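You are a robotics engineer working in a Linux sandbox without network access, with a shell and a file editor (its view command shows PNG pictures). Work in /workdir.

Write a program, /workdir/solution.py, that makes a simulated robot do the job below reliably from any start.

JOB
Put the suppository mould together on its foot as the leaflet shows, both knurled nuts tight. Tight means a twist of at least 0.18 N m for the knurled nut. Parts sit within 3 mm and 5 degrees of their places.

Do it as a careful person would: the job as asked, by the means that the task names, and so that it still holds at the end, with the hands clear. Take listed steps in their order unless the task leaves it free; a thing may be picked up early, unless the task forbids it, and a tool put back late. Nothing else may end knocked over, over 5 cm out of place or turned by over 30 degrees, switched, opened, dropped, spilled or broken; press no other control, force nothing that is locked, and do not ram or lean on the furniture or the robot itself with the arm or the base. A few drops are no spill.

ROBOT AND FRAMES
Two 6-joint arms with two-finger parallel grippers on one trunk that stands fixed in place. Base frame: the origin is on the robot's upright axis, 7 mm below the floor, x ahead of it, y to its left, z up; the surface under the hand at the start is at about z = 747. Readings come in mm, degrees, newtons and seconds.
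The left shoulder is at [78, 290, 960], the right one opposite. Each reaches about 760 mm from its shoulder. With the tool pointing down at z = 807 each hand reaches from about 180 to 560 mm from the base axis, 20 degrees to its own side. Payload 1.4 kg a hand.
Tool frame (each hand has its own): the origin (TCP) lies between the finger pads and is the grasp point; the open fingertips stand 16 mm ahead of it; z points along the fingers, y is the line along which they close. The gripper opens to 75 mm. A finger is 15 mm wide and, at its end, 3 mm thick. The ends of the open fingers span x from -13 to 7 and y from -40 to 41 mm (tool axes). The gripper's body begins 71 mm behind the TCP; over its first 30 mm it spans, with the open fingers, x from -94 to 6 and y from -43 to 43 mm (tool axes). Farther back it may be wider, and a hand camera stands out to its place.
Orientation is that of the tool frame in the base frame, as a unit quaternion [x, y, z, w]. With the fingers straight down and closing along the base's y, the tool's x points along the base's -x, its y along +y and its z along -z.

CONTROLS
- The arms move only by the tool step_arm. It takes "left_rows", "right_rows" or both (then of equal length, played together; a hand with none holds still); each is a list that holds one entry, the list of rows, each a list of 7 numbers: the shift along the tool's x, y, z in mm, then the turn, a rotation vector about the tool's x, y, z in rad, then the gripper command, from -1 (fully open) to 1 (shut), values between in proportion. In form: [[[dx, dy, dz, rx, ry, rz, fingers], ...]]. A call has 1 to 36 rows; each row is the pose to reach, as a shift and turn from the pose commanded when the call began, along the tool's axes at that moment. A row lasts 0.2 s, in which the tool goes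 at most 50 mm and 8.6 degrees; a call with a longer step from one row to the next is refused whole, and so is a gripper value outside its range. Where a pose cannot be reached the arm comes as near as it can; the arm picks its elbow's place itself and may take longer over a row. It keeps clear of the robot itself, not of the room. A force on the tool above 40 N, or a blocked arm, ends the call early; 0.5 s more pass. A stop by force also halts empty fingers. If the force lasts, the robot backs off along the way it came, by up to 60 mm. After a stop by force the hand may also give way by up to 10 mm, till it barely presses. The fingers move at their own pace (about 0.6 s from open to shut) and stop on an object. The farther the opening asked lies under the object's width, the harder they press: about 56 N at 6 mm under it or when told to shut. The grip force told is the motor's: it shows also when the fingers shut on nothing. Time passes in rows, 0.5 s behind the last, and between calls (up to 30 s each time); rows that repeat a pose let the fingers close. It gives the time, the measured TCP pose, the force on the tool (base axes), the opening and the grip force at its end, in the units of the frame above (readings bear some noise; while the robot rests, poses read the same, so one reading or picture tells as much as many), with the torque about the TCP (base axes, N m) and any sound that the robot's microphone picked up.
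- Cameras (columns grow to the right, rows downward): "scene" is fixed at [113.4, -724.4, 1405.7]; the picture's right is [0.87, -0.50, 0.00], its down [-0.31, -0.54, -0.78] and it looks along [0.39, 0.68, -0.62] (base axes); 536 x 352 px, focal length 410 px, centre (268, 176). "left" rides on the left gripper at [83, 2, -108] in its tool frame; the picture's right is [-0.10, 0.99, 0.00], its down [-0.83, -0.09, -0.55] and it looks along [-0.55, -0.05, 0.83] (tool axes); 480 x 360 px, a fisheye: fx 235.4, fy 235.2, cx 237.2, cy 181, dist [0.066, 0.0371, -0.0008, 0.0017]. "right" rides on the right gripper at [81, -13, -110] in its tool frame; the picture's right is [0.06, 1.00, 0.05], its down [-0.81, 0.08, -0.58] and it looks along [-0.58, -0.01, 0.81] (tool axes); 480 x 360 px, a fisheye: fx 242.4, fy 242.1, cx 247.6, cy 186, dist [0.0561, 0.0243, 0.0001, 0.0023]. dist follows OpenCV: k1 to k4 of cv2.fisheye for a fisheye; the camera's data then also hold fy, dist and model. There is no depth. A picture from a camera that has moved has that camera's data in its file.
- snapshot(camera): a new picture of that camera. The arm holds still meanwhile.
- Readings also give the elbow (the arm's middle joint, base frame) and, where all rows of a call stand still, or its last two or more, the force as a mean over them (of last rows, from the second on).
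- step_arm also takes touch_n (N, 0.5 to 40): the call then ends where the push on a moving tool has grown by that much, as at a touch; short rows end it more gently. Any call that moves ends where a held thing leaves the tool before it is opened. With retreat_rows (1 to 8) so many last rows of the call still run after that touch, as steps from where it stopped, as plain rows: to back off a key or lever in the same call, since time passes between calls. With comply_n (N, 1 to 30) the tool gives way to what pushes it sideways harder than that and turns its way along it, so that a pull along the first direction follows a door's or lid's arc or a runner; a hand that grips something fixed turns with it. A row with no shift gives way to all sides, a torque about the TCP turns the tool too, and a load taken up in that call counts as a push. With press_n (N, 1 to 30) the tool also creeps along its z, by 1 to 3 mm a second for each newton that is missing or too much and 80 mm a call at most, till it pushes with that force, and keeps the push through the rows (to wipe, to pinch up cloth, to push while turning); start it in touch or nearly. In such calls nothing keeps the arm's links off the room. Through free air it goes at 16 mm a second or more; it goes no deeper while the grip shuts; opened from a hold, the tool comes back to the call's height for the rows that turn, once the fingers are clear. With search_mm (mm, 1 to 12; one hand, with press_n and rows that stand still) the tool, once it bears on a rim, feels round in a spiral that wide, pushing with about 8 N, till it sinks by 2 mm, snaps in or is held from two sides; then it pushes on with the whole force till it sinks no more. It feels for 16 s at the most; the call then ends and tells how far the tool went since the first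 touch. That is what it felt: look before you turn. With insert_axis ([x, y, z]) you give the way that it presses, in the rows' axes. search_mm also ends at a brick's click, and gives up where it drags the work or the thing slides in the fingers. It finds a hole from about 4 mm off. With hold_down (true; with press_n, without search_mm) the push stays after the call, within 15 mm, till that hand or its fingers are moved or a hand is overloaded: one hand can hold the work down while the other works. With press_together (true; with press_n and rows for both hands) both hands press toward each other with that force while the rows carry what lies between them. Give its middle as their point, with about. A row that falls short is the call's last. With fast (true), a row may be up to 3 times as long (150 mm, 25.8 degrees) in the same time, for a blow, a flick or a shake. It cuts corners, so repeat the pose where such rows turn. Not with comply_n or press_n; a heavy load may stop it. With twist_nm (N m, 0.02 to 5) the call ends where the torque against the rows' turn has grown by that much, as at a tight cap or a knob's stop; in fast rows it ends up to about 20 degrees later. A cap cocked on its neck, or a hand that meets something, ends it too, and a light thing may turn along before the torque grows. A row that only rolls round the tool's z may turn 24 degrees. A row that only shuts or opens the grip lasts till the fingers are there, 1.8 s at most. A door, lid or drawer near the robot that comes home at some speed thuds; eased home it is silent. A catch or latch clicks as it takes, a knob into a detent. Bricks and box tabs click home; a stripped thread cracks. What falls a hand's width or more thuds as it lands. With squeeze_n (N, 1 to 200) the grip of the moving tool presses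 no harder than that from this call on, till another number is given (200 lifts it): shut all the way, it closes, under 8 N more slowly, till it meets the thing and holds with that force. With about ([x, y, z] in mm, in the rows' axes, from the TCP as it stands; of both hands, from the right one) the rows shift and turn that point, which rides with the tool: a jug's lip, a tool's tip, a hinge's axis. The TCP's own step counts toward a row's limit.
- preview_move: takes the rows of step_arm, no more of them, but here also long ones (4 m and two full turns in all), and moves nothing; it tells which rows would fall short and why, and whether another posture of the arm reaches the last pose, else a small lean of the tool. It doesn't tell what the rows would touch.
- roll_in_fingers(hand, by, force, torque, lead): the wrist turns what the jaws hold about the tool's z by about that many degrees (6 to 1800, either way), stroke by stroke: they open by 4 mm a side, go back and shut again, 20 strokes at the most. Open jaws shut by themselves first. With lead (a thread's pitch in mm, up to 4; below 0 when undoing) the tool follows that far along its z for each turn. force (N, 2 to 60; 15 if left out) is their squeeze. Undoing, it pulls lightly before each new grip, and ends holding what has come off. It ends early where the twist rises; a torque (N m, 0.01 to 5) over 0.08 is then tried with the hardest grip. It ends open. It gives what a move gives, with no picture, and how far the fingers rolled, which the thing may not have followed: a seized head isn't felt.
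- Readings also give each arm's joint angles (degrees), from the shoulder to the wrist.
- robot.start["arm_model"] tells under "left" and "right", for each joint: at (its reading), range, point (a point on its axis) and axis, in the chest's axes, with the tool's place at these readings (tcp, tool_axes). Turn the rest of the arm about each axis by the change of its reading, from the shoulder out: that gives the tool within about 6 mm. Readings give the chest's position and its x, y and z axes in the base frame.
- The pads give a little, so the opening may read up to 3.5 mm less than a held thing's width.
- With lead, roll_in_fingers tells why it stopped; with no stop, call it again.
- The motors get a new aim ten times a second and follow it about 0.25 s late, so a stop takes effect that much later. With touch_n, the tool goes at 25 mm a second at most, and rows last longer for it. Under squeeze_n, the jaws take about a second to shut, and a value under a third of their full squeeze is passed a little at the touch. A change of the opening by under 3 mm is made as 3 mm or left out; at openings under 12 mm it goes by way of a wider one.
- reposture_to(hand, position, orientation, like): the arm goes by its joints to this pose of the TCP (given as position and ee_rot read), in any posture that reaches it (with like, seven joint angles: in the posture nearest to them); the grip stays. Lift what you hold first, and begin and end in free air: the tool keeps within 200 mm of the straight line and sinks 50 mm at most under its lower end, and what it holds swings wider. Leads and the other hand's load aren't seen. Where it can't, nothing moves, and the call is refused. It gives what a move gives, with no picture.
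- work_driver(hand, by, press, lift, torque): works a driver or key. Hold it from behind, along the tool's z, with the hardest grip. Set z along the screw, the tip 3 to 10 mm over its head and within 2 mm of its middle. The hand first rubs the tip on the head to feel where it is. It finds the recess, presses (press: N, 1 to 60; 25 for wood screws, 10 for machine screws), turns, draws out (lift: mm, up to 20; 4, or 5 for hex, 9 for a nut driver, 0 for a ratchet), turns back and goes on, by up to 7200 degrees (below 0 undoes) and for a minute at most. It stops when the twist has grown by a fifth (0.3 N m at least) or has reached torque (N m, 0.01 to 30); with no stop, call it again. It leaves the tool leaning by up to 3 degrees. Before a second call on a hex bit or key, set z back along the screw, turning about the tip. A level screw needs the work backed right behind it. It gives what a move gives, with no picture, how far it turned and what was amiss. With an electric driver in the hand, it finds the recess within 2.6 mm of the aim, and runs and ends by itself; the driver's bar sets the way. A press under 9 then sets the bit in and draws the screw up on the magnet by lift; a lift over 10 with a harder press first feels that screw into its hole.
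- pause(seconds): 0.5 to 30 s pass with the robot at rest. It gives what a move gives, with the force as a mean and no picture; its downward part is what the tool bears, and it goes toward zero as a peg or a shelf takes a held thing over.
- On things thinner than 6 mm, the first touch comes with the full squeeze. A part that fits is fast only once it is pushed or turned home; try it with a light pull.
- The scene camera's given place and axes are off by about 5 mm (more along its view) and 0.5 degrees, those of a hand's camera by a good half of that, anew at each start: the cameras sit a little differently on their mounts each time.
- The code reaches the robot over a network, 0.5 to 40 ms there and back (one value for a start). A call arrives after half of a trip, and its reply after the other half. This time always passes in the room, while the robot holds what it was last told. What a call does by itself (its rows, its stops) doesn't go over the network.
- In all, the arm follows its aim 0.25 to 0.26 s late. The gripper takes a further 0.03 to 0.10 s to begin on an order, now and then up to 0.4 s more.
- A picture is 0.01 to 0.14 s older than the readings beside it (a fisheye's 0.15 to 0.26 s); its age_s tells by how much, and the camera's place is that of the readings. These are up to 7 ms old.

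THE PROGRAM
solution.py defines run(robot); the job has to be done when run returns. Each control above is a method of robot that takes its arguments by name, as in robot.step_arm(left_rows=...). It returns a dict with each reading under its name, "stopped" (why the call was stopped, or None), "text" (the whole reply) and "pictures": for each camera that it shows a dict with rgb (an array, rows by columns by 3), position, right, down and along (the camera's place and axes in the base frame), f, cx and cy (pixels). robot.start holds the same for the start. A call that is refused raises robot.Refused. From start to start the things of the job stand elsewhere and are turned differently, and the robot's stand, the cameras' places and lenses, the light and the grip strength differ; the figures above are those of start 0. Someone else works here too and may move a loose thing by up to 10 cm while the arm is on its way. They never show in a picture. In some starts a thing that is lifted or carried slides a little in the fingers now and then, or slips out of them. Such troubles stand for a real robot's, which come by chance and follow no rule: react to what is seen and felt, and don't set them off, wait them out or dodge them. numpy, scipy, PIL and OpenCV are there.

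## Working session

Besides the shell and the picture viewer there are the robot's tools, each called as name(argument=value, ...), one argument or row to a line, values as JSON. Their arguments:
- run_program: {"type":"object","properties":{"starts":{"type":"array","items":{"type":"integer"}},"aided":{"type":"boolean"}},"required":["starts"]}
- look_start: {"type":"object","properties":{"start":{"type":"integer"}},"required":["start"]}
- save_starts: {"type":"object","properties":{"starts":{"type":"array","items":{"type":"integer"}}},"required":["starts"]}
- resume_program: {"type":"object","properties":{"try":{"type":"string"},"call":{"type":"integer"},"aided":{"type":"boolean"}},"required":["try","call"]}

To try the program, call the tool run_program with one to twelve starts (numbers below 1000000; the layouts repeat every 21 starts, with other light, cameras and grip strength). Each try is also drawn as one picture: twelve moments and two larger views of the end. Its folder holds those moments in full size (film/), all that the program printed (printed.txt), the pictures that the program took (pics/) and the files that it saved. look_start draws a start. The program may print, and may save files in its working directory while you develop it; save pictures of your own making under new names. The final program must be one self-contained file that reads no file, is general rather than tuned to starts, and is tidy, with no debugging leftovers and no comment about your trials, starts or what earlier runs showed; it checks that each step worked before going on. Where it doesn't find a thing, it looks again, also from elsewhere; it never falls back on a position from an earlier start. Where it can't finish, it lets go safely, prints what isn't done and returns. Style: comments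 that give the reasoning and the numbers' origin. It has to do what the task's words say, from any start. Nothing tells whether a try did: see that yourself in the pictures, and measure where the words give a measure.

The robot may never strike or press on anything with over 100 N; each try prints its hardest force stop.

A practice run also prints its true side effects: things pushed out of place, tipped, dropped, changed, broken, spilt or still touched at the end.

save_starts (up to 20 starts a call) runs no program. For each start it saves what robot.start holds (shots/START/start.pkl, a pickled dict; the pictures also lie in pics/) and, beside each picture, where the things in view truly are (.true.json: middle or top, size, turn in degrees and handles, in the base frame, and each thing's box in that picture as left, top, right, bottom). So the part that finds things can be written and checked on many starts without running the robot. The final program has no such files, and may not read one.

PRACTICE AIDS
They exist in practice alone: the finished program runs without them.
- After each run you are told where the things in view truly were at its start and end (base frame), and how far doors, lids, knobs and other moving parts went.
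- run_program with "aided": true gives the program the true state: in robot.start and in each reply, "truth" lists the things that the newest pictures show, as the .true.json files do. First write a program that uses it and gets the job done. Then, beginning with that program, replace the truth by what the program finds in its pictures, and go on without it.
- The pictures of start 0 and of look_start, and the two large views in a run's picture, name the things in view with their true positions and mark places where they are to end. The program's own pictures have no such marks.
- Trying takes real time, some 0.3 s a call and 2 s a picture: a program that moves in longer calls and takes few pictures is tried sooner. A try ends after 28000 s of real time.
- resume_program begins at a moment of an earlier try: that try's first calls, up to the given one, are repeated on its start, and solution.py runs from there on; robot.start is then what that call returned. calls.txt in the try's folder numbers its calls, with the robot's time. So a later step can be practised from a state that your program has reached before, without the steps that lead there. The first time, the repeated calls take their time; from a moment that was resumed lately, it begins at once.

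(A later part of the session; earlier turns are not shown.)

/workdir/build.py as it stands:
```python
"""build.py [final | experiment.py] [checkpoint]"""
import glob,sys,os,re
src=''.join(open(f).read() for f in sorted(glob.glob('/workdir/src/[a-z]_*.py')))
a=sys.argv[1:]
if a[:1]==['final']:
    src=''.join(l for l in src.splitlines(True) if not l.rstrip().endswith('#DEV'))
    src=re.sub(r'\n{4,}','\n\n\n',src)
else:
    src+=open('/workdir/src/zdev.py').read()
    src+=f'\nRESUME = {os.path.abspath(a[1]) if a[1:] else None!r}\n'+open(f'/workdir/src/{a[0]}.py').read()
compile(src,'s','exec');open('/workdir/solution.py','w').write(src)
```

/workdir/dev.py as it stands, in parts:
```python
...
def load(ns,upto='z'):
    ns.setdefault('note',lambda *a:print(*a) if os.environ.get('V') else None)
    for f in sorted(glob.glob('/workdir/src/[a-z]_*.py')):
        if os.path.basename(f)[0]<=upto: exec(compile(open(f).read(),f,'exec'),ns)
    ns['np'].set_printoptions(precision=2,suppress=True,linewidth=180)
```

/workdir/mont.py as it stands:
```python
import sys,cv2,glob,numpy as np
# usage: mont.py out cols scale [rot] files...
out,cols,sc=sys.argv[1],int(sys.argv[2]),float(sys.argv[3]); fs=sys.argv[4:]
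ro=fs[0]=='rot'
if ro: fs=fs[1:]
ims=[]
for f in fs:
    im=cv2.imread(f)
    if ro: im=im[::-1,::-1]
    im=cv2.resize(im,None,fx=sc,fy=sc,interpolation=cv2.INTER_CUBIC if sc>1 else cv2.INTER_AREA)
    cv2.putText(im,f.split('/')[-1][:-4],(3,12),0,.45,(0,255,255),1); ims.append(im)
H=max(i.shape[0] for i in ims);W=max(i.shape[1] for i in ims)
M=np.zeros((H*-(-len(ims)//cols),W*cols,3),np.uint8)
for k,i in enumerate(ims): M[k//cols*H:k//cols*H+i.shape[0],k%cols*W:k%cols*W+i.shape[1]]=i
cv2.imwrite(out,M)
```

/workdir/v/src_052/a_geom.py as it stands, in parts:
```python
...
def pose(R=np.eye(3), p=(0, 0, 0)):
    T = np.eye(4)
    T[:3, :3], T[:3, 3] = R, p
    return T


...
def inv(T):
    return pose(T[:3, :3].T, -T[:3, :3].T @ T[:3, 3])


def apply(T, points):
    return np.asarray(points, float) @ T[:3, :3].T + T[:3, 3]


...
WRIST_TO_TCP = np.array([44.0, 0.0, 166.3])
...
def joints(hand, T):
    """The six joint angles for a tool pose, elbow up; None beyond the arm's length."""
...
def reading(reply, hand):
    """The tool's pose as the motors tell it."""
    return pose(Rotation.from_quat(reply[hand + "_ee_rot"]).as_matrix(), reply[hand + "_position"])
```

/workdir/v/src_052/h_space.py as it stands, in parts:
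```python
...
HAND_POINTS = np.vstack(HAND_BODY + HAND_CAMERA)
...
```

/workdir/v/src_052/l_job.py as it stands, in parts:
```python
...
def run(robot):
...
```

View /workdir/v/m.png

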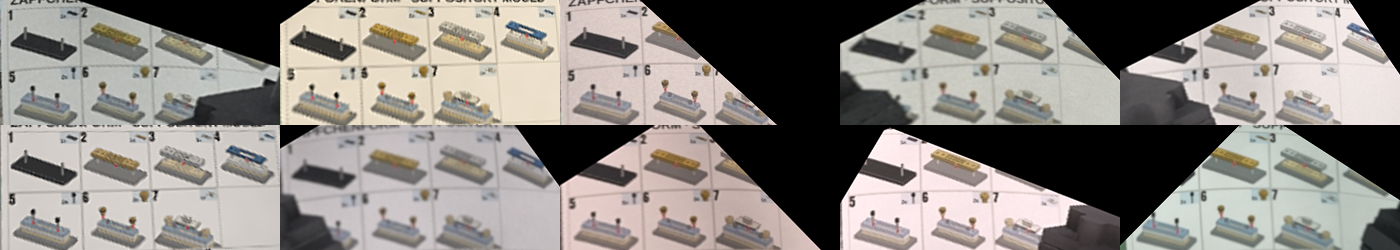

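View /workdir/runs/053_start1017/film.png

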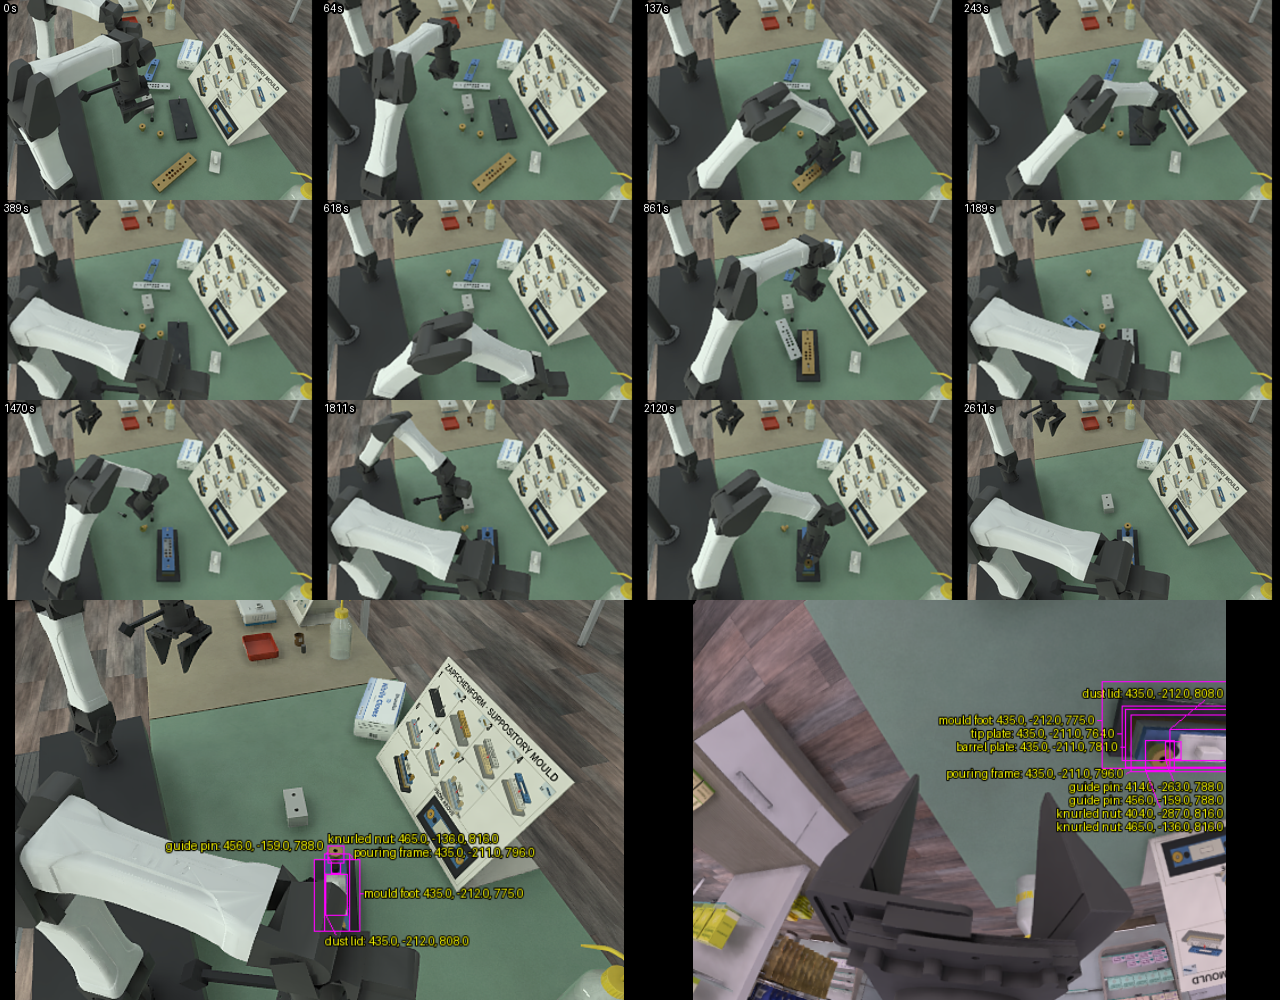

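```bash
cd /workdir && grep -n reposture runs/053_start10*/calls.txt | awk -F: '$2>3' | cut -c1-80; awk '$2>130 && $2<400' runs/053_start1017/calls.txt | grep -v step_arm | tr '\n' ';' | cut -c1-1500; ls runs/053_start1017/pics/*.png | sed 's/.*\///' | tr '\n' ' ' | cut -c1-1200
```

```text
runs/053_start1014/calls.txt:202:202 580.2 s reposture_to
runs/053_start1015/calls.txt:239:239 702.3 s reposture_to
runs/053_start1015/calls.txt:259:259 753.2 s reposture_to
runs/053_start1016/calls.txt:103:103 286.9 s reposture_to
runs/053_start1016/calls.txt:156:156 458.4 s reposture_to
runs/053_start1016/calls.txt:624:624 1770.7 s reposture_to
runs/053_start1017/calls.txt:267:267 802.3 s reposture_to
runs/053_start1017/calls.txt:442:442 1396.6 s reposture_to
runs/053_start1017/calls.txt:470:470 1471.6 s reposture_to
46 134.5 s snapshot;50 143.8 s snapshot;52 147.2 s snapshot;54 150.1 s snapshot;60 163.7 s snapshot;62 175.8 s snapshot;64 181.9 s snapshot;79 226.6 s snapshot;81 237.3 s snapshot;83 243.4 s snapshot;96 281.7 s snapshot;98 289.3 s snapshot;100 295.4 s snapshot;113 334.1 s snapshot;115 339.8 s snapshot;117 345.9 s snapshot;129 378.8 s snapshot;132 396.2 s snapshot;
000_left.png 000_right.png 000_scene.png 005_left.png 007_left.png 009_left.png 012_left.png 014_left.png 017_left.png 021_left.png 024_left.png 026_left.png 030_right.png 033_right.png 035_right.png 038_right.png 040_right.png 043_right.png 047_right.png 050_right.png 052_right.png 057_right.png 059_right.png 064_right.png 067_right.png 069_right.png 076_right.png 079_right.png 081_right.png 100_right.png 102_right.png 105_right.png 120_right.png 123_right.png 125_right.png 140_right.png 142_right.png 145_right.png 158_right.png 162_left.png 164_left.png 171_left.png 173_left.png 177_left.png 183_left.png 187_right.png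 189_right.png 203_right.png 206_right.png 208_right.png 222_right.png 224_right.png 227_right.png 239_right.png 242_right.png 244_right.png 248_right.png 250_right.png 252_right.png 254_right.png 258_right.png 261_right.png 269_right.png 272_left.png 274_left.png 278_left.png 281_left.png 283_left.png 289_left.png 292_right.png 295_right.png 301_right.png 303_right.png 308_right.png 311_right.png 314_right.png 317_right.png 320_left.png 324_right.png 327_left.png 329_left.png 334_right.png 336_right.png 339_right.png 341_right.png 345_left.png 349_right.png 353_left
```

```bash
cd /workdir && P=runs/053_start1017/pics; python3 mont.py v/m.png 6 .48 rot $(for n in 047 050 052 057 059 064 067 069 076 079 081 100 102 105 120 239 242 244 248 250 252 254 258 261; do ls $P/${n}_*.png; done); sed -n 1,64p runs/053_start1017/calls.txt | awk '{printf "%s:%s:%s ", $1,$2,substr($4,1,4)}'
```

```text
1:1.6:repo 2:3.1:repo 3:6.8:step 4:6.8:snap 5:8.2:step 6:8.2:snap 7:11.7:step 8:11.7:snap 9:18.3:step 10:18.3:snap 11:21.2:step 12:21.2:snap 13:24.4:step 14:24.4:snap 15:32.1:step 16:34.5:step 17:34.5:snap 18:37.6:step 19:37.6:snap 20:40.6:step 21:40.6:snap 22:48.3:step 23:52.1:step 24:52.1:snap 25:53.4:step 26:53.4:snap 27:57.0:step 28:57.0:snap 29:63.7:step 30:63.7:snap 31:66.7:step 32:66.7:snap 33:69.8:step 34:69.8:snap 35:77.6:step 36:79.9:step 37:79.9:snap 38:83.1:step 39:83.1:snap 40:86.0:step 41:86.0:snap 42:93.8:step 43:128.3:step 44:128.3:snap 45:134.5:step 46:134.5:snap 47:136.8:step 48:142.7:step 49:143.8:step 50:143.8:snap 51:147.2:step 52:147.2:snap 53:150.1:step 54:150.1:snap 55:152.8:step 56:158.7:step 57:159.4:step 58:160.5:step 59:163.7:step 60:163.7:snap 61:175.8:step 62:175.8:snap 63:181.9:step 64:181.9:snap 
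```

View /workdir/v/m.png

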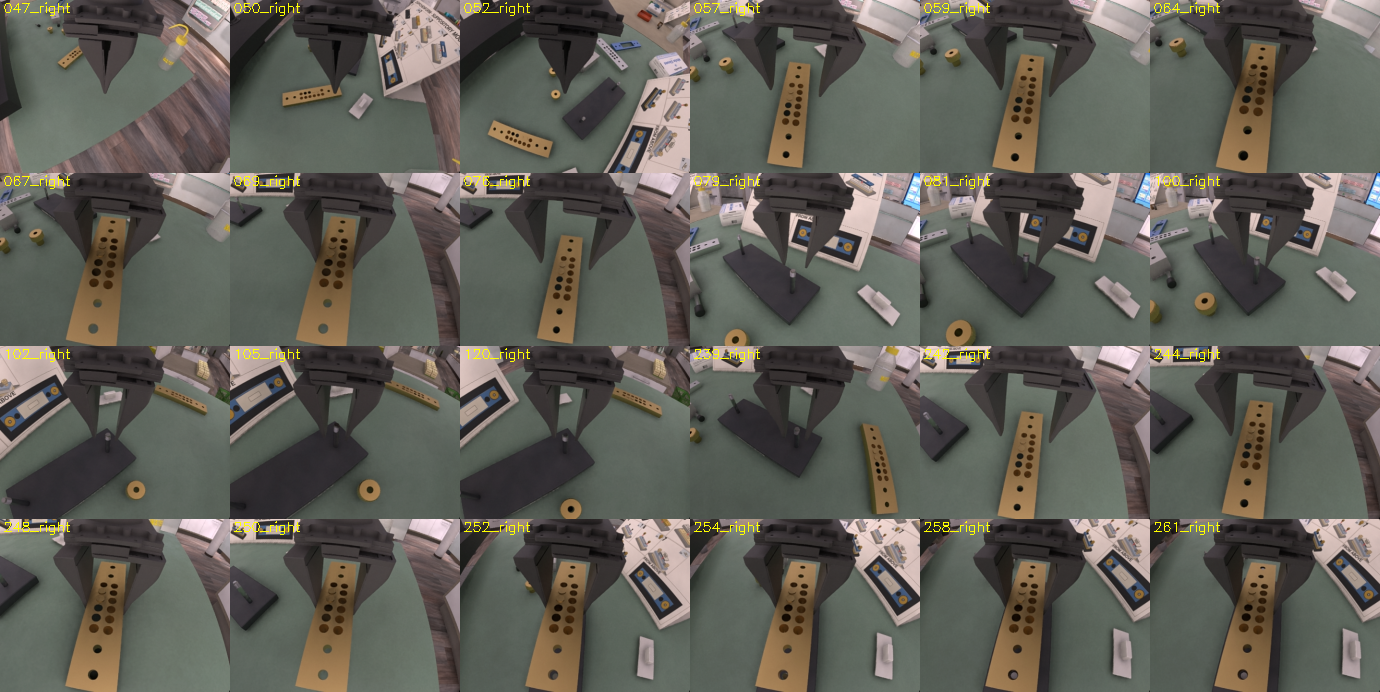

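```bash
cd /workdir && cat > t48.py <<'E'
import glob,sys,cv2,numpy as np
def pics(run):
    calls=[l.split() for l in open(f'runs/{run}/calls.txt')]
    snaps=[int(c[0]) for c in calls if c[3]=='snapshot']
    fs=sorted((f for f in glob.glob(f'runs/{run}/pics/*.png') if '/000_' not in f),key=lambda f:int(f.split('/')[-1].split('_')[0]))
    assert len(fs)==len(snaps)
    return calls,list(zip(snaps,fs))
def row(run,call,before=3,after=3,k=.45):
    calls,P=pics(run);i=sum(n<call for n,_ in P);ims=[]
    for n,f in P[i-before:i+after]:
        im=cv2.resize(cv2.imread(f)[::-1,::-1],None,fx=k,fy=k,interpolation=cv2.INTER_AREA);cv2.putText(im,f'{run[-4:]} {n} {f.split("_")[-1][0]}',(3,12),0,.45,(0,255,255),1);ims.append(im)
    print(run,' '.join(f'{c[0]}:{c[1]}:{c[3][:2]}' for c in calls[call-12:call+1]))
    return np.hstack(ims)
if __name__=='__main__':
    rows=[row(r[5:],int(c[0])) for r in sorted(glob.glob(f'runs/{sys.argv[1]}_*')) for c in pics(r[5:])[0][3:] if c[3]=='reposture_to']
    cv2.imwrite('v/m.png',np.vstack(rows))
E
python3 t48.py 053; cat src/g_arms.py | sed -n 35,92p
```

```text
053_start1014 191:552.7:sn 192:555.0:st 193:560.9:st 194:566.9:st 195:572.8:st 196:573.9:st 197:573.9:sn 198:577.4:st 199:578.1:st 200:579.2:st 201:579.3:sn 202:580.2:re 203:586.8:st
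053_start1015 228:683.6:st 229:689.5:st 230:690.6:st 231:690.6:sn 232:694.0:st 233:694.0:sn 234:697.0:st 235:697.8:st 236:698.9:st 237:701.4:st 238:701.4:sn 239:702.3:re 240:710.1:st
053_start1015 248:735.7:st 249:735.7:sn 250:738.2:st 251:744.1:st 252:745.2:st 253:745.3:sn 254:748.0:st 255:748.7:st 256:749.8:st 257:752.3:st 258:752.3:sn 259:753.2:re 260:761.0:st
053_start1016 92:269.6:st 93:269.6:sn 94:271.9:st 95:277.9:st 96:279.0:st 97:279.0:sn 98:281.5:st 99:282.3:st 100:283.4:st 101:285.9:st 102:285.9:sn 103:286.9:re 104:294.6:st
053_start1016 145:431.4:st 146:437.3:st 147:443.2:st 148:449.2:st 149:450.3:st 150:450.3:sn 151:453.2:st 152:453.9:st 153:455.1:st 154:457.6:st 155:457.6:sn 156:458.4:re 157:462.0:st
053_start1016 613:1752.2:sn 614:1754.5:st 615:1760.4:st 616:1762.3:st 617:1762.4:sn 618:1765.7:st 619:1765.7:sn 620:1767.7:st 621:1768.6:st 622:1769.8:st 623:1769.8:sn 624:1770.7:re 625:1778.6:st
053_start1017 256:782.9:st 257:788.8:st 258:789.9:st 259:789.9:sn 260:793.3:st 261:793.3:sn 262:796.8:st 263:797.6:st 264:798.8:st 265:801.3:st 266:801.3:sn 267:802.3:re 268:808.3:st
053_start1017 431:1380.3:st 432:1381.4:st 433:1381.4:sn 434:1384.7:st 435:1384.7:sn 436:1388.2:st 437:1388.2:sn 438:1390.9:st 439:1393.0:st 440:1395.5:st 441:1395.5:sn 442:1396.6:re 443:1401.0:st
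053_start1017 459:1450.2:st 460:1456.2:st 461:1462.1:st 462:1463.2:st 463:1463.2:sn 464:1466.5:st 465:1466.5:sn 466:1468.8:st 467:1469.5:st 468:1470.7:st 469:1470.7:sn 470:1471.6:re 471:1479.3:st


def eased(a, b):
    """A move between two postures that starts and ends gently."""
    t = np.linspace(0, 1, 4 + int(norm(b - a) / 4))[1:]
    return a + np.outer(t * t * (3 - 2 * t), b - a)


class Arms:
    """Rows count from the pose last commanded, which no reading tells, so it is kept here as aim."""

    def __init__(self, robot):
        self.robot, self.reply = robot, robot.start
        self.aim = {hand: self.q(hand) for hand in SIDE}
        self.aim_known = {hand: False for hand in SIDE}
        self.opening = {hand: FULLY_OPEN for hand in SIDE}

    def q(self, hand):
        return joints(hand, reading(self.reply, hand))

    def state(self):
        return {hand: SimpleNamespace(q=self.q(hand), opening=self.reply[hand + "_opening"]) for hand in SIDE}

    def steps(self, hand, a, b, pace):
        """The way from a to b in steps that step_arm takes (50 mm, 8.6 degrees; more in fast rows)."""
        d = gap(forward(hand, b), forward(hand, a)) / pace
        if norm(d[:3]) < 48 and norm(d[3:]) < np.radians(8.3) and abs(b - a).max() < 9 * pace:
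            return [b]
        return self.steps(hand, a, (a + b) / 2, pace) + self.steps(hand, (a + b) / 2, b, pace)

    def play(self, hand, path, **options):
        """Commands these postures one after the other. Gives the reason if the robot stops early."""
        path = np.vstack([self.aim[hand], np.clip(path, LOWEST - 3.5, HIGHEST + 3.5)])
        path = [q for a, b in zip(path, path[1:]) for q in self.steps(hand, a, b, 1 + options.get("fast", 0))]
        fingers = float(1 - 2 * self.opening[hand] / FULLY_OPEN)
        for first in range(0, len(path), 36):
            chunk, back = path[first:first + 36], inv(forward(hand, self.aim[hand]))
            rows = [gap(back @ forward(hand, q), np.eye(4)).tolist() + [fingers] for q in chunk]
            self.reply = self.robot.step_arm(**{hand + "_rows": [rows]}, **options)
            if self.arrived(hand, chunk[-1]):
                continue
            return self.reply["stopped"]
        return None

    def arrived(self, hand, q):
        """After a stop the robot's command is about where the tool stands."""
        if self.reply["stopped"]:
            q, self.aim_known[hand] = self.q(hand), False
        self.aim[hand] = q
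        return not self.reply["stopped"]

    def reposture(self, hand, q):
        """The one absolute move, which also makes the aim known."""
        T, mirror = forward(hand, q), -SIDE[hand]
        like = [mirror * q[0], q[1], 0, q[2], q[3], 90 + mirror * (q[4] - 90), mirror * q[5]]
        self.reply = self.robot.reposture_to(hand=hand, position=T[:3, 3].tolist(), like=[float(a) for a in like],
                                             orientation=Rotation.from_matrix(T[:3, :3]).as_quat().tolist())
        self.aim_known[hand] = self.arrived(hand, q)
```

View /workdir/v/m.png

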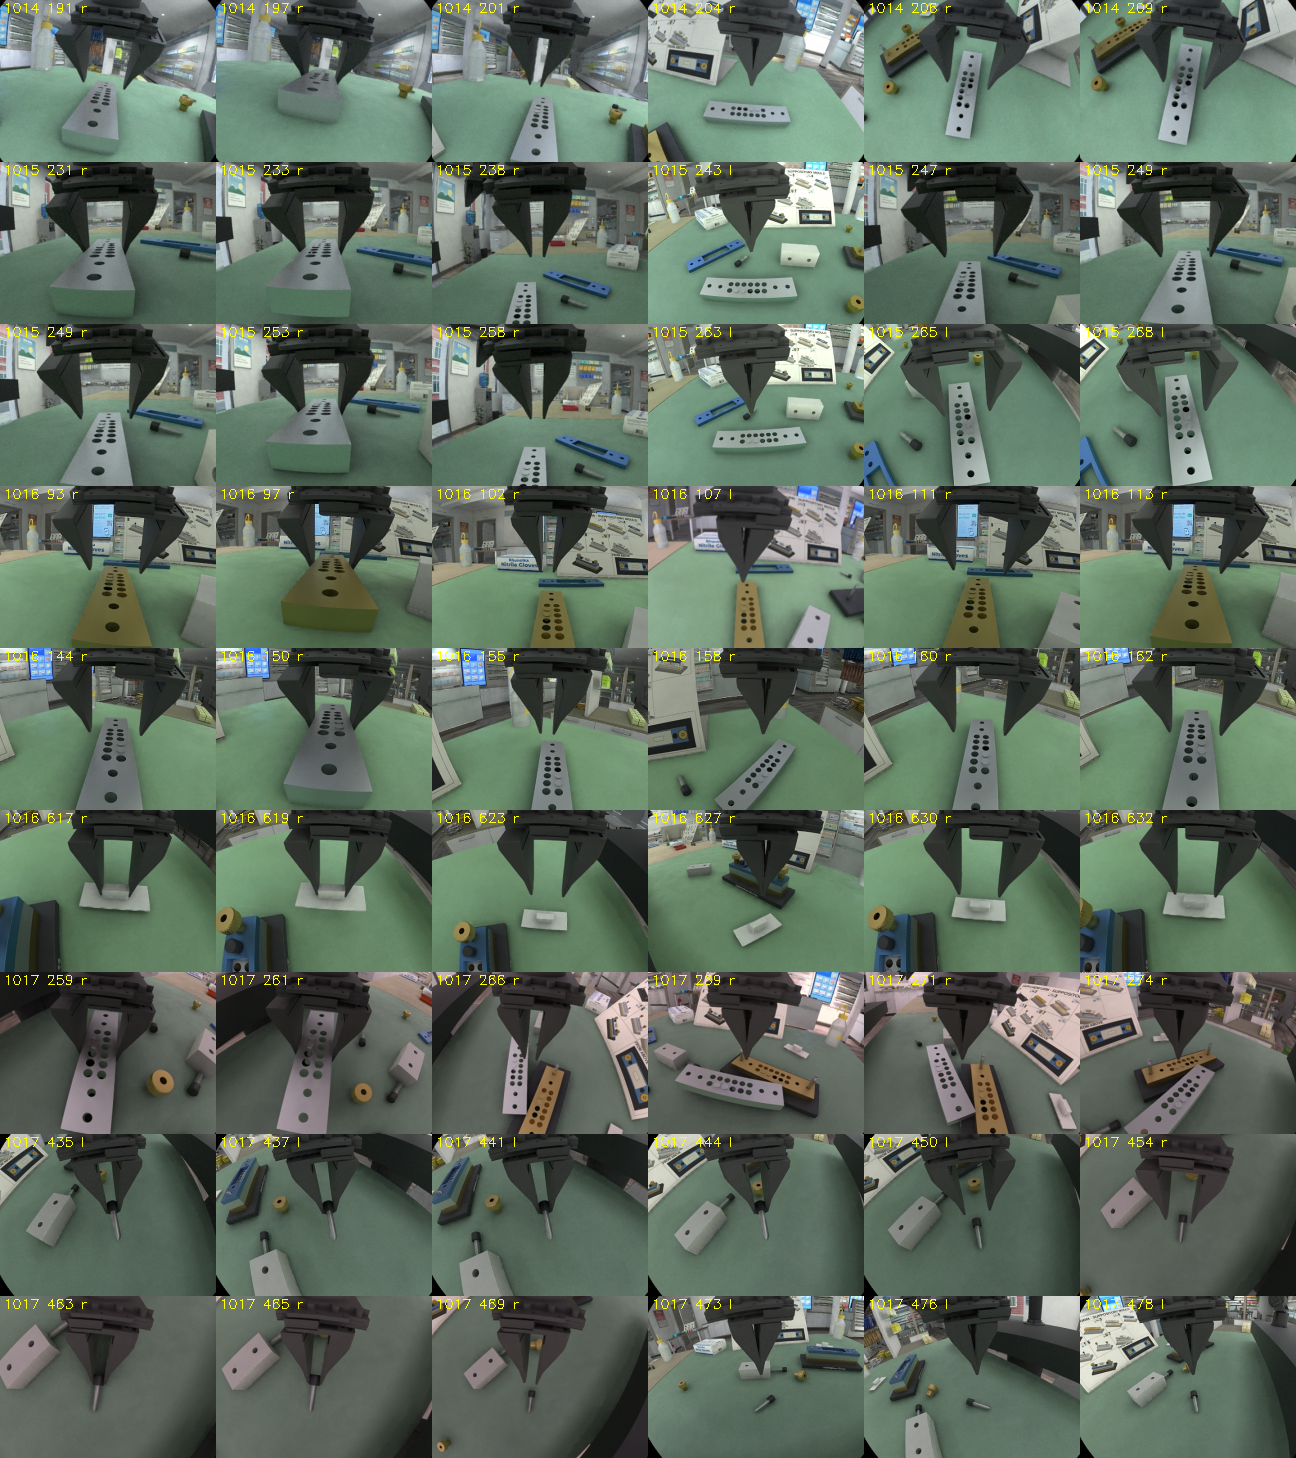

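```bash
cd /workdir && export OMP_NUM_THREADS=1 && cat > t49.py <<'E'
from dev import *
from t48 import pics
import json
load(globals(),'j')
calls,P=pics('053_start1017');P=dict(P)
S=pickle.load(open('v/w0.pkl','rb'))['start'];pic=S['pictures']['left']
M=inv(reading(S,'left'))@pose(np.c_[pic['right'],pic['down'],pic['along']],pic['position'])
for c in (433,435,437,441,444,450):
    d=json.load(open(P[c][:-3]+'json'));C=pose(np.c_[d['right'],d['down'],d['along']],d['position']);T=C@inv(M)
    print(c,P[c][-14:],'cam',C[:3,3].round(),'tcp',T[:3,3].round(),'z',T[:3,2].round(2),'x',T[:3,0].round(2),'q',joints('left',T).round(),'wrist',apply(T,-WRIST_TO_TCP).round())
    H=apply(T,HAND_POINTS);print('   min x of hand',H[H[:,0].argmin()].round(),'below 900',H[H[:,2]<900][:,0].min().round())
E
python3 t49.py; sed -n 95,154p src/a_geom.py; ls runs/053_start1017/film
```

```text
433 s/485_left.png cam [320. 135. 865.] tcp [341.  52. 759.] z [ 0.06 -0.02 -1.  ] x [-0.19  0.98 -0.03] q [-46.  43.  99.  35.  88.  33.] wrist [340.  12. 926.]
   min x of hand [285. 149. 889.] below 900 285.0
435 s/487_left.png cam [319. 137. 908.] tcp [338.  55. 800.] z [ 0.05 -0.01 -1.  ] x [-0.19  0.98 -0.02] q [-46.  37.  97.  43.  88.  33.] wrist [339.  13. 967.]
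   min x of hand [283. 150. 932.] below 900 283.0
437 s/489_left.png cam [372.  92. 906.] tcp [328.  20. 799.] z [ 0.03 -0.05 -1.  ] x [ 0.57  0.82 -0.02] q [-52.  35. 101.  41.  90.  72.] wrist [297.  -9. 966.]
   min x of hand [230. -24. 898.] below 900 230.0
441 s/494_left.png cam [371.  91. 895.] tcp [326.  19. 789.] z [ 0.03 -0.06 -1.  ] x [ 0.58  0.81 -0.03] q [-53.  36. 102.  38.  91.  73.] wrist [295.  -8. 956.]
   min x of hand [228. -23. 888.] below 900 228.0
444 s/497_left.png cam [307.  96. 914.] tcp [348.  19. 809.] z [ 0.07 -0.02 -1.  ] x [-0.42  0.91 -0.05] q [-47.  43.  85.  49.  88.  18.] wrist [355. -18. 977.]
   min x of hand [269. 102. 938.] below 900 272.0
450 s/503_left.png cam [306.  98. 910.] tcp [346.  22. 804.] z [ 0.05 -0.01 -1.  ] x [-0.43  0.9  -0.03] q [-47.  44.  85.  49.  88.  18.] wrist [357. -16. 971.]
   min x of hand [268. 102. 934.] below 900 270.0
    """The motion that turns by R about a fixed point."""
    return pose(R, point - R @ point)


def nudged(T, d):
    """T shifted by d[:3] and turned about its own origin by the rotation vector d[3:] (outer axes)."""
    return pose(rot(d[3:]) @ T[:3, :3], T[:3, 3] + d[:3])


def gap(T, U):
    """The d for which nudged(U, d) is T."""
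    return np.r_[T[:3, 3] - U[:3, 3], rotvec(T[:3, :3] @ U[:3, :3].T)]


def aligned(a, b):
    """The smallest rotation that takes direction a to direction b."""
    return rot(unit(np.cross(a, b)) * np.radians(angle_between(a, b)))


# The links as robot.start["arm_model"] gives them. The last two axes meet, which makes the
# inverse kinematics closed-form. Angles here are those of the right arm; the left one is mirrored.
SHOULDER = {hand: np.array([60.0, 300.0 * side, 960.0]) for hand, side in SIDE.items()}
SHOULDER_OUT, UPPER_ARM, FOREARM, FOREARM_BEND, WRIST = 20.0, 264.0, 252.2, 103.76, 74.0
WRIST_TO_TCP = np.array([44.0, 0.0, 166.3])


def forward(hand, q):
    pitch = 90 - q[1] - q[2] - q[3]
    rises = np.radians([90 - q[1], FOREARM_BEND - q[1] - q[2], pitch])
    links = np.array([UPPER_ARM, FOREARM, WRIST])
    wrist = SHOULDER[hand] + rz(q[0]) @ [SHOULDER_OUT + links @ np.cos(rises), 0, links @ np.sin(rises)]
    R = rz(q[0]) @ ry(-90 - pitch) @ DOWN @ rx(q[4] - 90) @ rz(q[5])
    return pose(R, wrist + R @ WRIST_TO_TCP)


def joints(hand, T):
    """The six joint angles for a tool pose, elbow up; None beyond the arm's length."""
    wrist = T[:3, 3] - T[:3, :3] @ WRIST_TO_TCP - SHOULDER[hand]
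    swing = heading(wrist)
    x, _, z = (rz(-swing) @ T[:3, :3]).T
    pitch = np.arctan2(z[0], -z[2]) - np.pi / 2
    c, s = np.cos(pitch), np.sin(pitch)
    roll = np.arctan2(x[1] * (c * z[0] + s * z[2]) - z[1] * (c * x[0] + s * x[2]), s * x[0] - c * x[2])
    out, up = np.hypot(wrist[0], wrist[1]) - SHOULDER_OUT - WRIST * c, wrist[2] - WRIST * s
    span = np.hypot(out, up)
    cosine = (UPPER_ARM ** 2 + span ** 2 - FOREARM ** 2) / (2 * UPPER_ARM * span)
    if abs(cosine) > 1:
        return None
    rise = np.arctan2(up, out) + np.arccos(cosine)
    fall = np.arctan2(up - UPPER_ARM * np.sin(rise), out - UPPER_ARM * np.cos(rise))
    rise, fall, pitch, roll, side = np.degrees([rise, fall, pitch, roll, np.arcsin(min(max(z[1], -1), 1))])
    return np.array([swing, 90 - rise, FOREARM_BEND - 90 + rise - fall, 90 - FOREARM_BEND + fall - pitch,
                     90 - side, roll])


def reading(reply, hand):
    """The tool's pose as the motors tell it."""
    return pose(Rotation.from_quat(reply[hand + "_ee_rot"]).as_matrix(), reply[hand + "_position"])


00_0s.png
01_64s.png
02_137s.png
03_243s.png
04_389s.png
05_618s.png
06_861s.png
07_1189s.png
08_1470s.png
09_1811s.png
10_2120s.png
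11_2611s.png
```

```bash
cd /workdir && cat > solution.py <<'E'
def run(robot):
    print(robot.start["text"])
    for c in ("scene", "left", "right"):
        robot.snapshot(camera=c)
E
```

```text
(no output)
```

resume_program(
  try="053_start1017",
  call=439,
)

```text
start 1017: the program ran to its end; ended at 1393 s after 3 calls; force stops 1, the hardest at 40 N; side effects: sm pin1 is still touched; picture: runs/054_start1017/film.png
truly, at the start (base frame, mm): tip plate middle [431.0, -291.0, 747.0], turned -161.0 degrees; barrel plate middle [513.0, 179.0, 749.0], turned -25.0 degrees; pouring frame middle [566.0, 315.0, 745.0], turned -126.0 degrees; guide pin middle [444.0, -7.0, 746.0], turned -164.0 degrees; guide pin middle [334.0, 75.0, 746.0], turned 19.0 degrees; dust lid middle [595.0, -312.0, 753.0], turned 53.0 degrees; knurled nut middle [440.0, -121.0, 755.0], turned 177.0 degrees; knurled nut middle [382.0, -57.0, 755.0], turned -124.0 degrees; pin block middle [451.0, 67.0, 757.0], turned -102.0 degrees; mould foot middle [568.0, -68.0, 775.0], turned -105.0 degrees
truly, at the end (base frame, mm): tip plate middle [436.0, -212.0, 764.0], turned -112.0 degrees; barrel plate middle [435.0, -212.0, 781.0], turned -112.0 degrees; pouring frame middle [434.0, -212.0, 796.0], turned 68.0 degrees; guide pin middle [444.0, -7.0, 746.0], turned -163.0 degrees; guide pin middle [334.0, 42.0, 747.0], turned -28.0 degrees; dust lid middle [595.0, -312.0, 753.0], turned 53.0 degrees; knurled nut middle [433.0, 320.0, 755.0], turned 178.0 degrees; knurled nut middle [379.0, -59.0, 755.0], turned -124.0 degrees; pin block middle [451.0, 67.0, 757.0], turned -102.0 degrees; mould foot middle [435.0, -212.0, 775.0], turned -112.0 degrees
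t: 1393.0
left_position: [322.4, 20.1, 757.7]
left_ee_rot: [0.871, 0.491, -0.001, 0.007]
left_ft_force: [1.0, -0.1, 0.5]
left_wrist_torque: [-0.03, 0.03, 0.02]
left_opening: 15.1
left_gripper_force: 52.5
left_joint angles: [52.9, 42.2, 0.0, 100.1, 37.0, 89.8, -68.3]
left_elbow: [179.1, 143.1, 1156.0]
right_position: [270.2, -442.7, 978.6]
right_ee_rot: [0.302, 0.953, 0.0, 0.014]
right_ft_force: [-0.2, 0.0, -0.4]
right_wrist_torque: [-0.01, -0.01, -0.01]
right_opening: 33.8
right_gripper_force: 0.1
right_joint angles: [-34.6, 4.2, 0.0, 100.3, 73.9, 89.5, 0.6]
right_elbow: [92.0, -322.1, 1222.9]
left joints allow a turn about the tool's z of: [40.0, -190.0]
chest position: [0.0, 0.0, 960.1]
chest axes: [[1.0, 0.0, 0.0], [0.0, 1.0, 0.0], [0.0, 0.0, 1.0]]
stops so far: 1, the hardest at 40 N
stopped in row 9 (left hand): the force on the tool passed its limit at 40 N (the readings are from after the stop); the commanded pose is now the measured one
```

```bash
cd /workdir && cp v/solution_053.py solution.py; ls runs/054*/pics | tail; grep -h "MISHAP.*stopped" runs/0[345]*/notes.txt | grep -v "held thing" | cut -c1-220 | head
```

```text
493_scene.json
493_scene.png
494_left.json
494_left.png
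495_right.json
495_right.png
443 MISHAP the right arm stopped: stopped in row 22 (right hand): the torque grew by the amount asked; the commanded pose is now the measured one
464 MISHAP the right arm stopped: stopped in row 25 (right hand): the torque grew by the amount asked; the commanded pose is now the measured one
492 MISHAP the right arm stopped: stopped in row 22 (right hand): the torque grew by the amount asked; the commanded pose is now the measured one
513 MISHAP the right arm stopped: stopped in row 8 (right hand): the torque grew by the amount asked; the commanded pose is now the measured one
534 MISHAP the right arm stopped: stopped in row 22 (right hand): the torque grew by the amount asked; the commanded pose is now the measured one
```

```bash
cd /workdir && cmp solution.py v/solution_053.py && echo same && sed -n 1,36p src/g_arms.py; grep -l "force on the tool passed" runs/*/notes.txt; grep -h -A3 "set down" runs/0{44,49,50}*/notes.txt | grep -c lower
```

```text
same


# ----------------------------------------------------------------------------------------------
# Driving the arms, in joint angles as the motors read them
# ----------------------------------------------------------------------------------------------

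# A few degrees inside the joints' ranges, and short of a straight elbow.
LOWEST, HIGHEST = np.array([-100, -20, 30, -84, 12, -113]), np.array([100, 112, 158, 84, 168, 113])
STIFFNESS = np.array([80, 80, 80, 10, 10, 10])      # N m/rad, from the force readings against the lag
FRICTION = np.array([.3, 1, .5, .55, .5, .5])       # degrees that a command may differ before the joint follows
FLEX = .65                                          # mm/N that the tool gives without the motors showing it


class Mishap(Exception):
    """A step did not go as planned. The job looks again and goes on from what it finds."""


def leeway(q):
    return -np.inf if q is None else np.minimum(q - LOWEST, HIGHEST - q).min()


def lead(hand, q, force):
    """How far the command has to lie beyond the joints for the tool to exert this force."""
    T = forward(hand, q)
    metres_per_rad = np.degrees([forward(hand, q + d)[:3, 3] - T[:3, 3] for d in np.eye(6) / 1000])
    return np.degrees(metres_per_rad @ force / STIFFNESS)


def shaken(a, b, size=2.0, rows=6, fade=18):
    """From a to b in so many rows, with a shake that then fades out. Friction alone would leave the
    tool up to a centimetre off its command; after this it is within about half a millimetre."""
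    i = np.arange(rows + fade + 1)
    swing = size * ramp(i, rows + fade, rows) * np.cos(2 * np.pi * i / 3)
    return b + np.outer(ramp(i, rows, 0), a - b) + np.outer(swing, FRICTION * [1, 1, -1, 1, 1, 1])


180
```

View /workdir/runs/054_start1017/film.png

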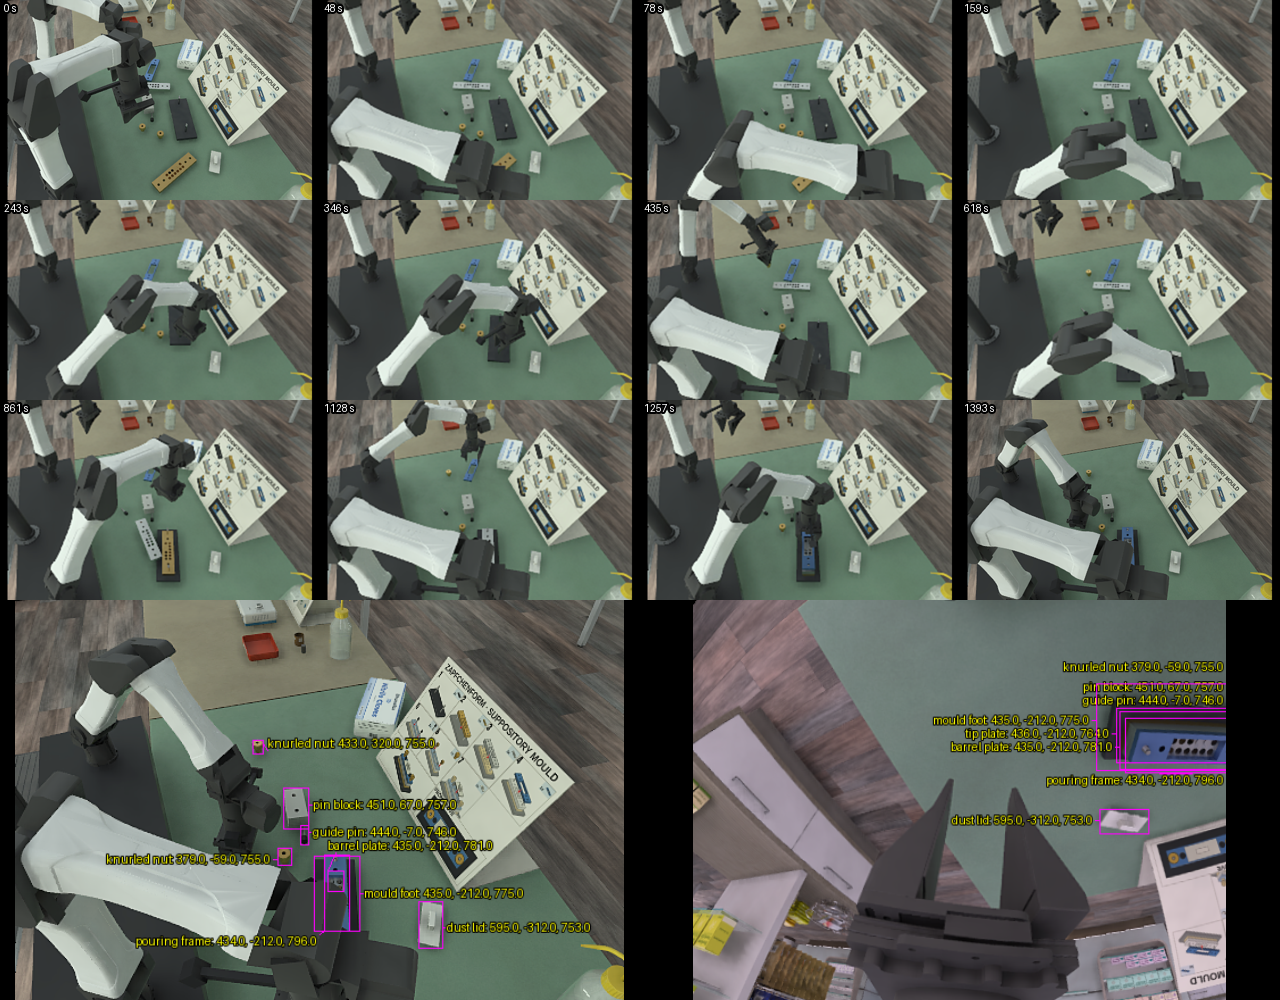

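```bash
cd /workdir && python3 build.py x0
```

```text
(no output)
```

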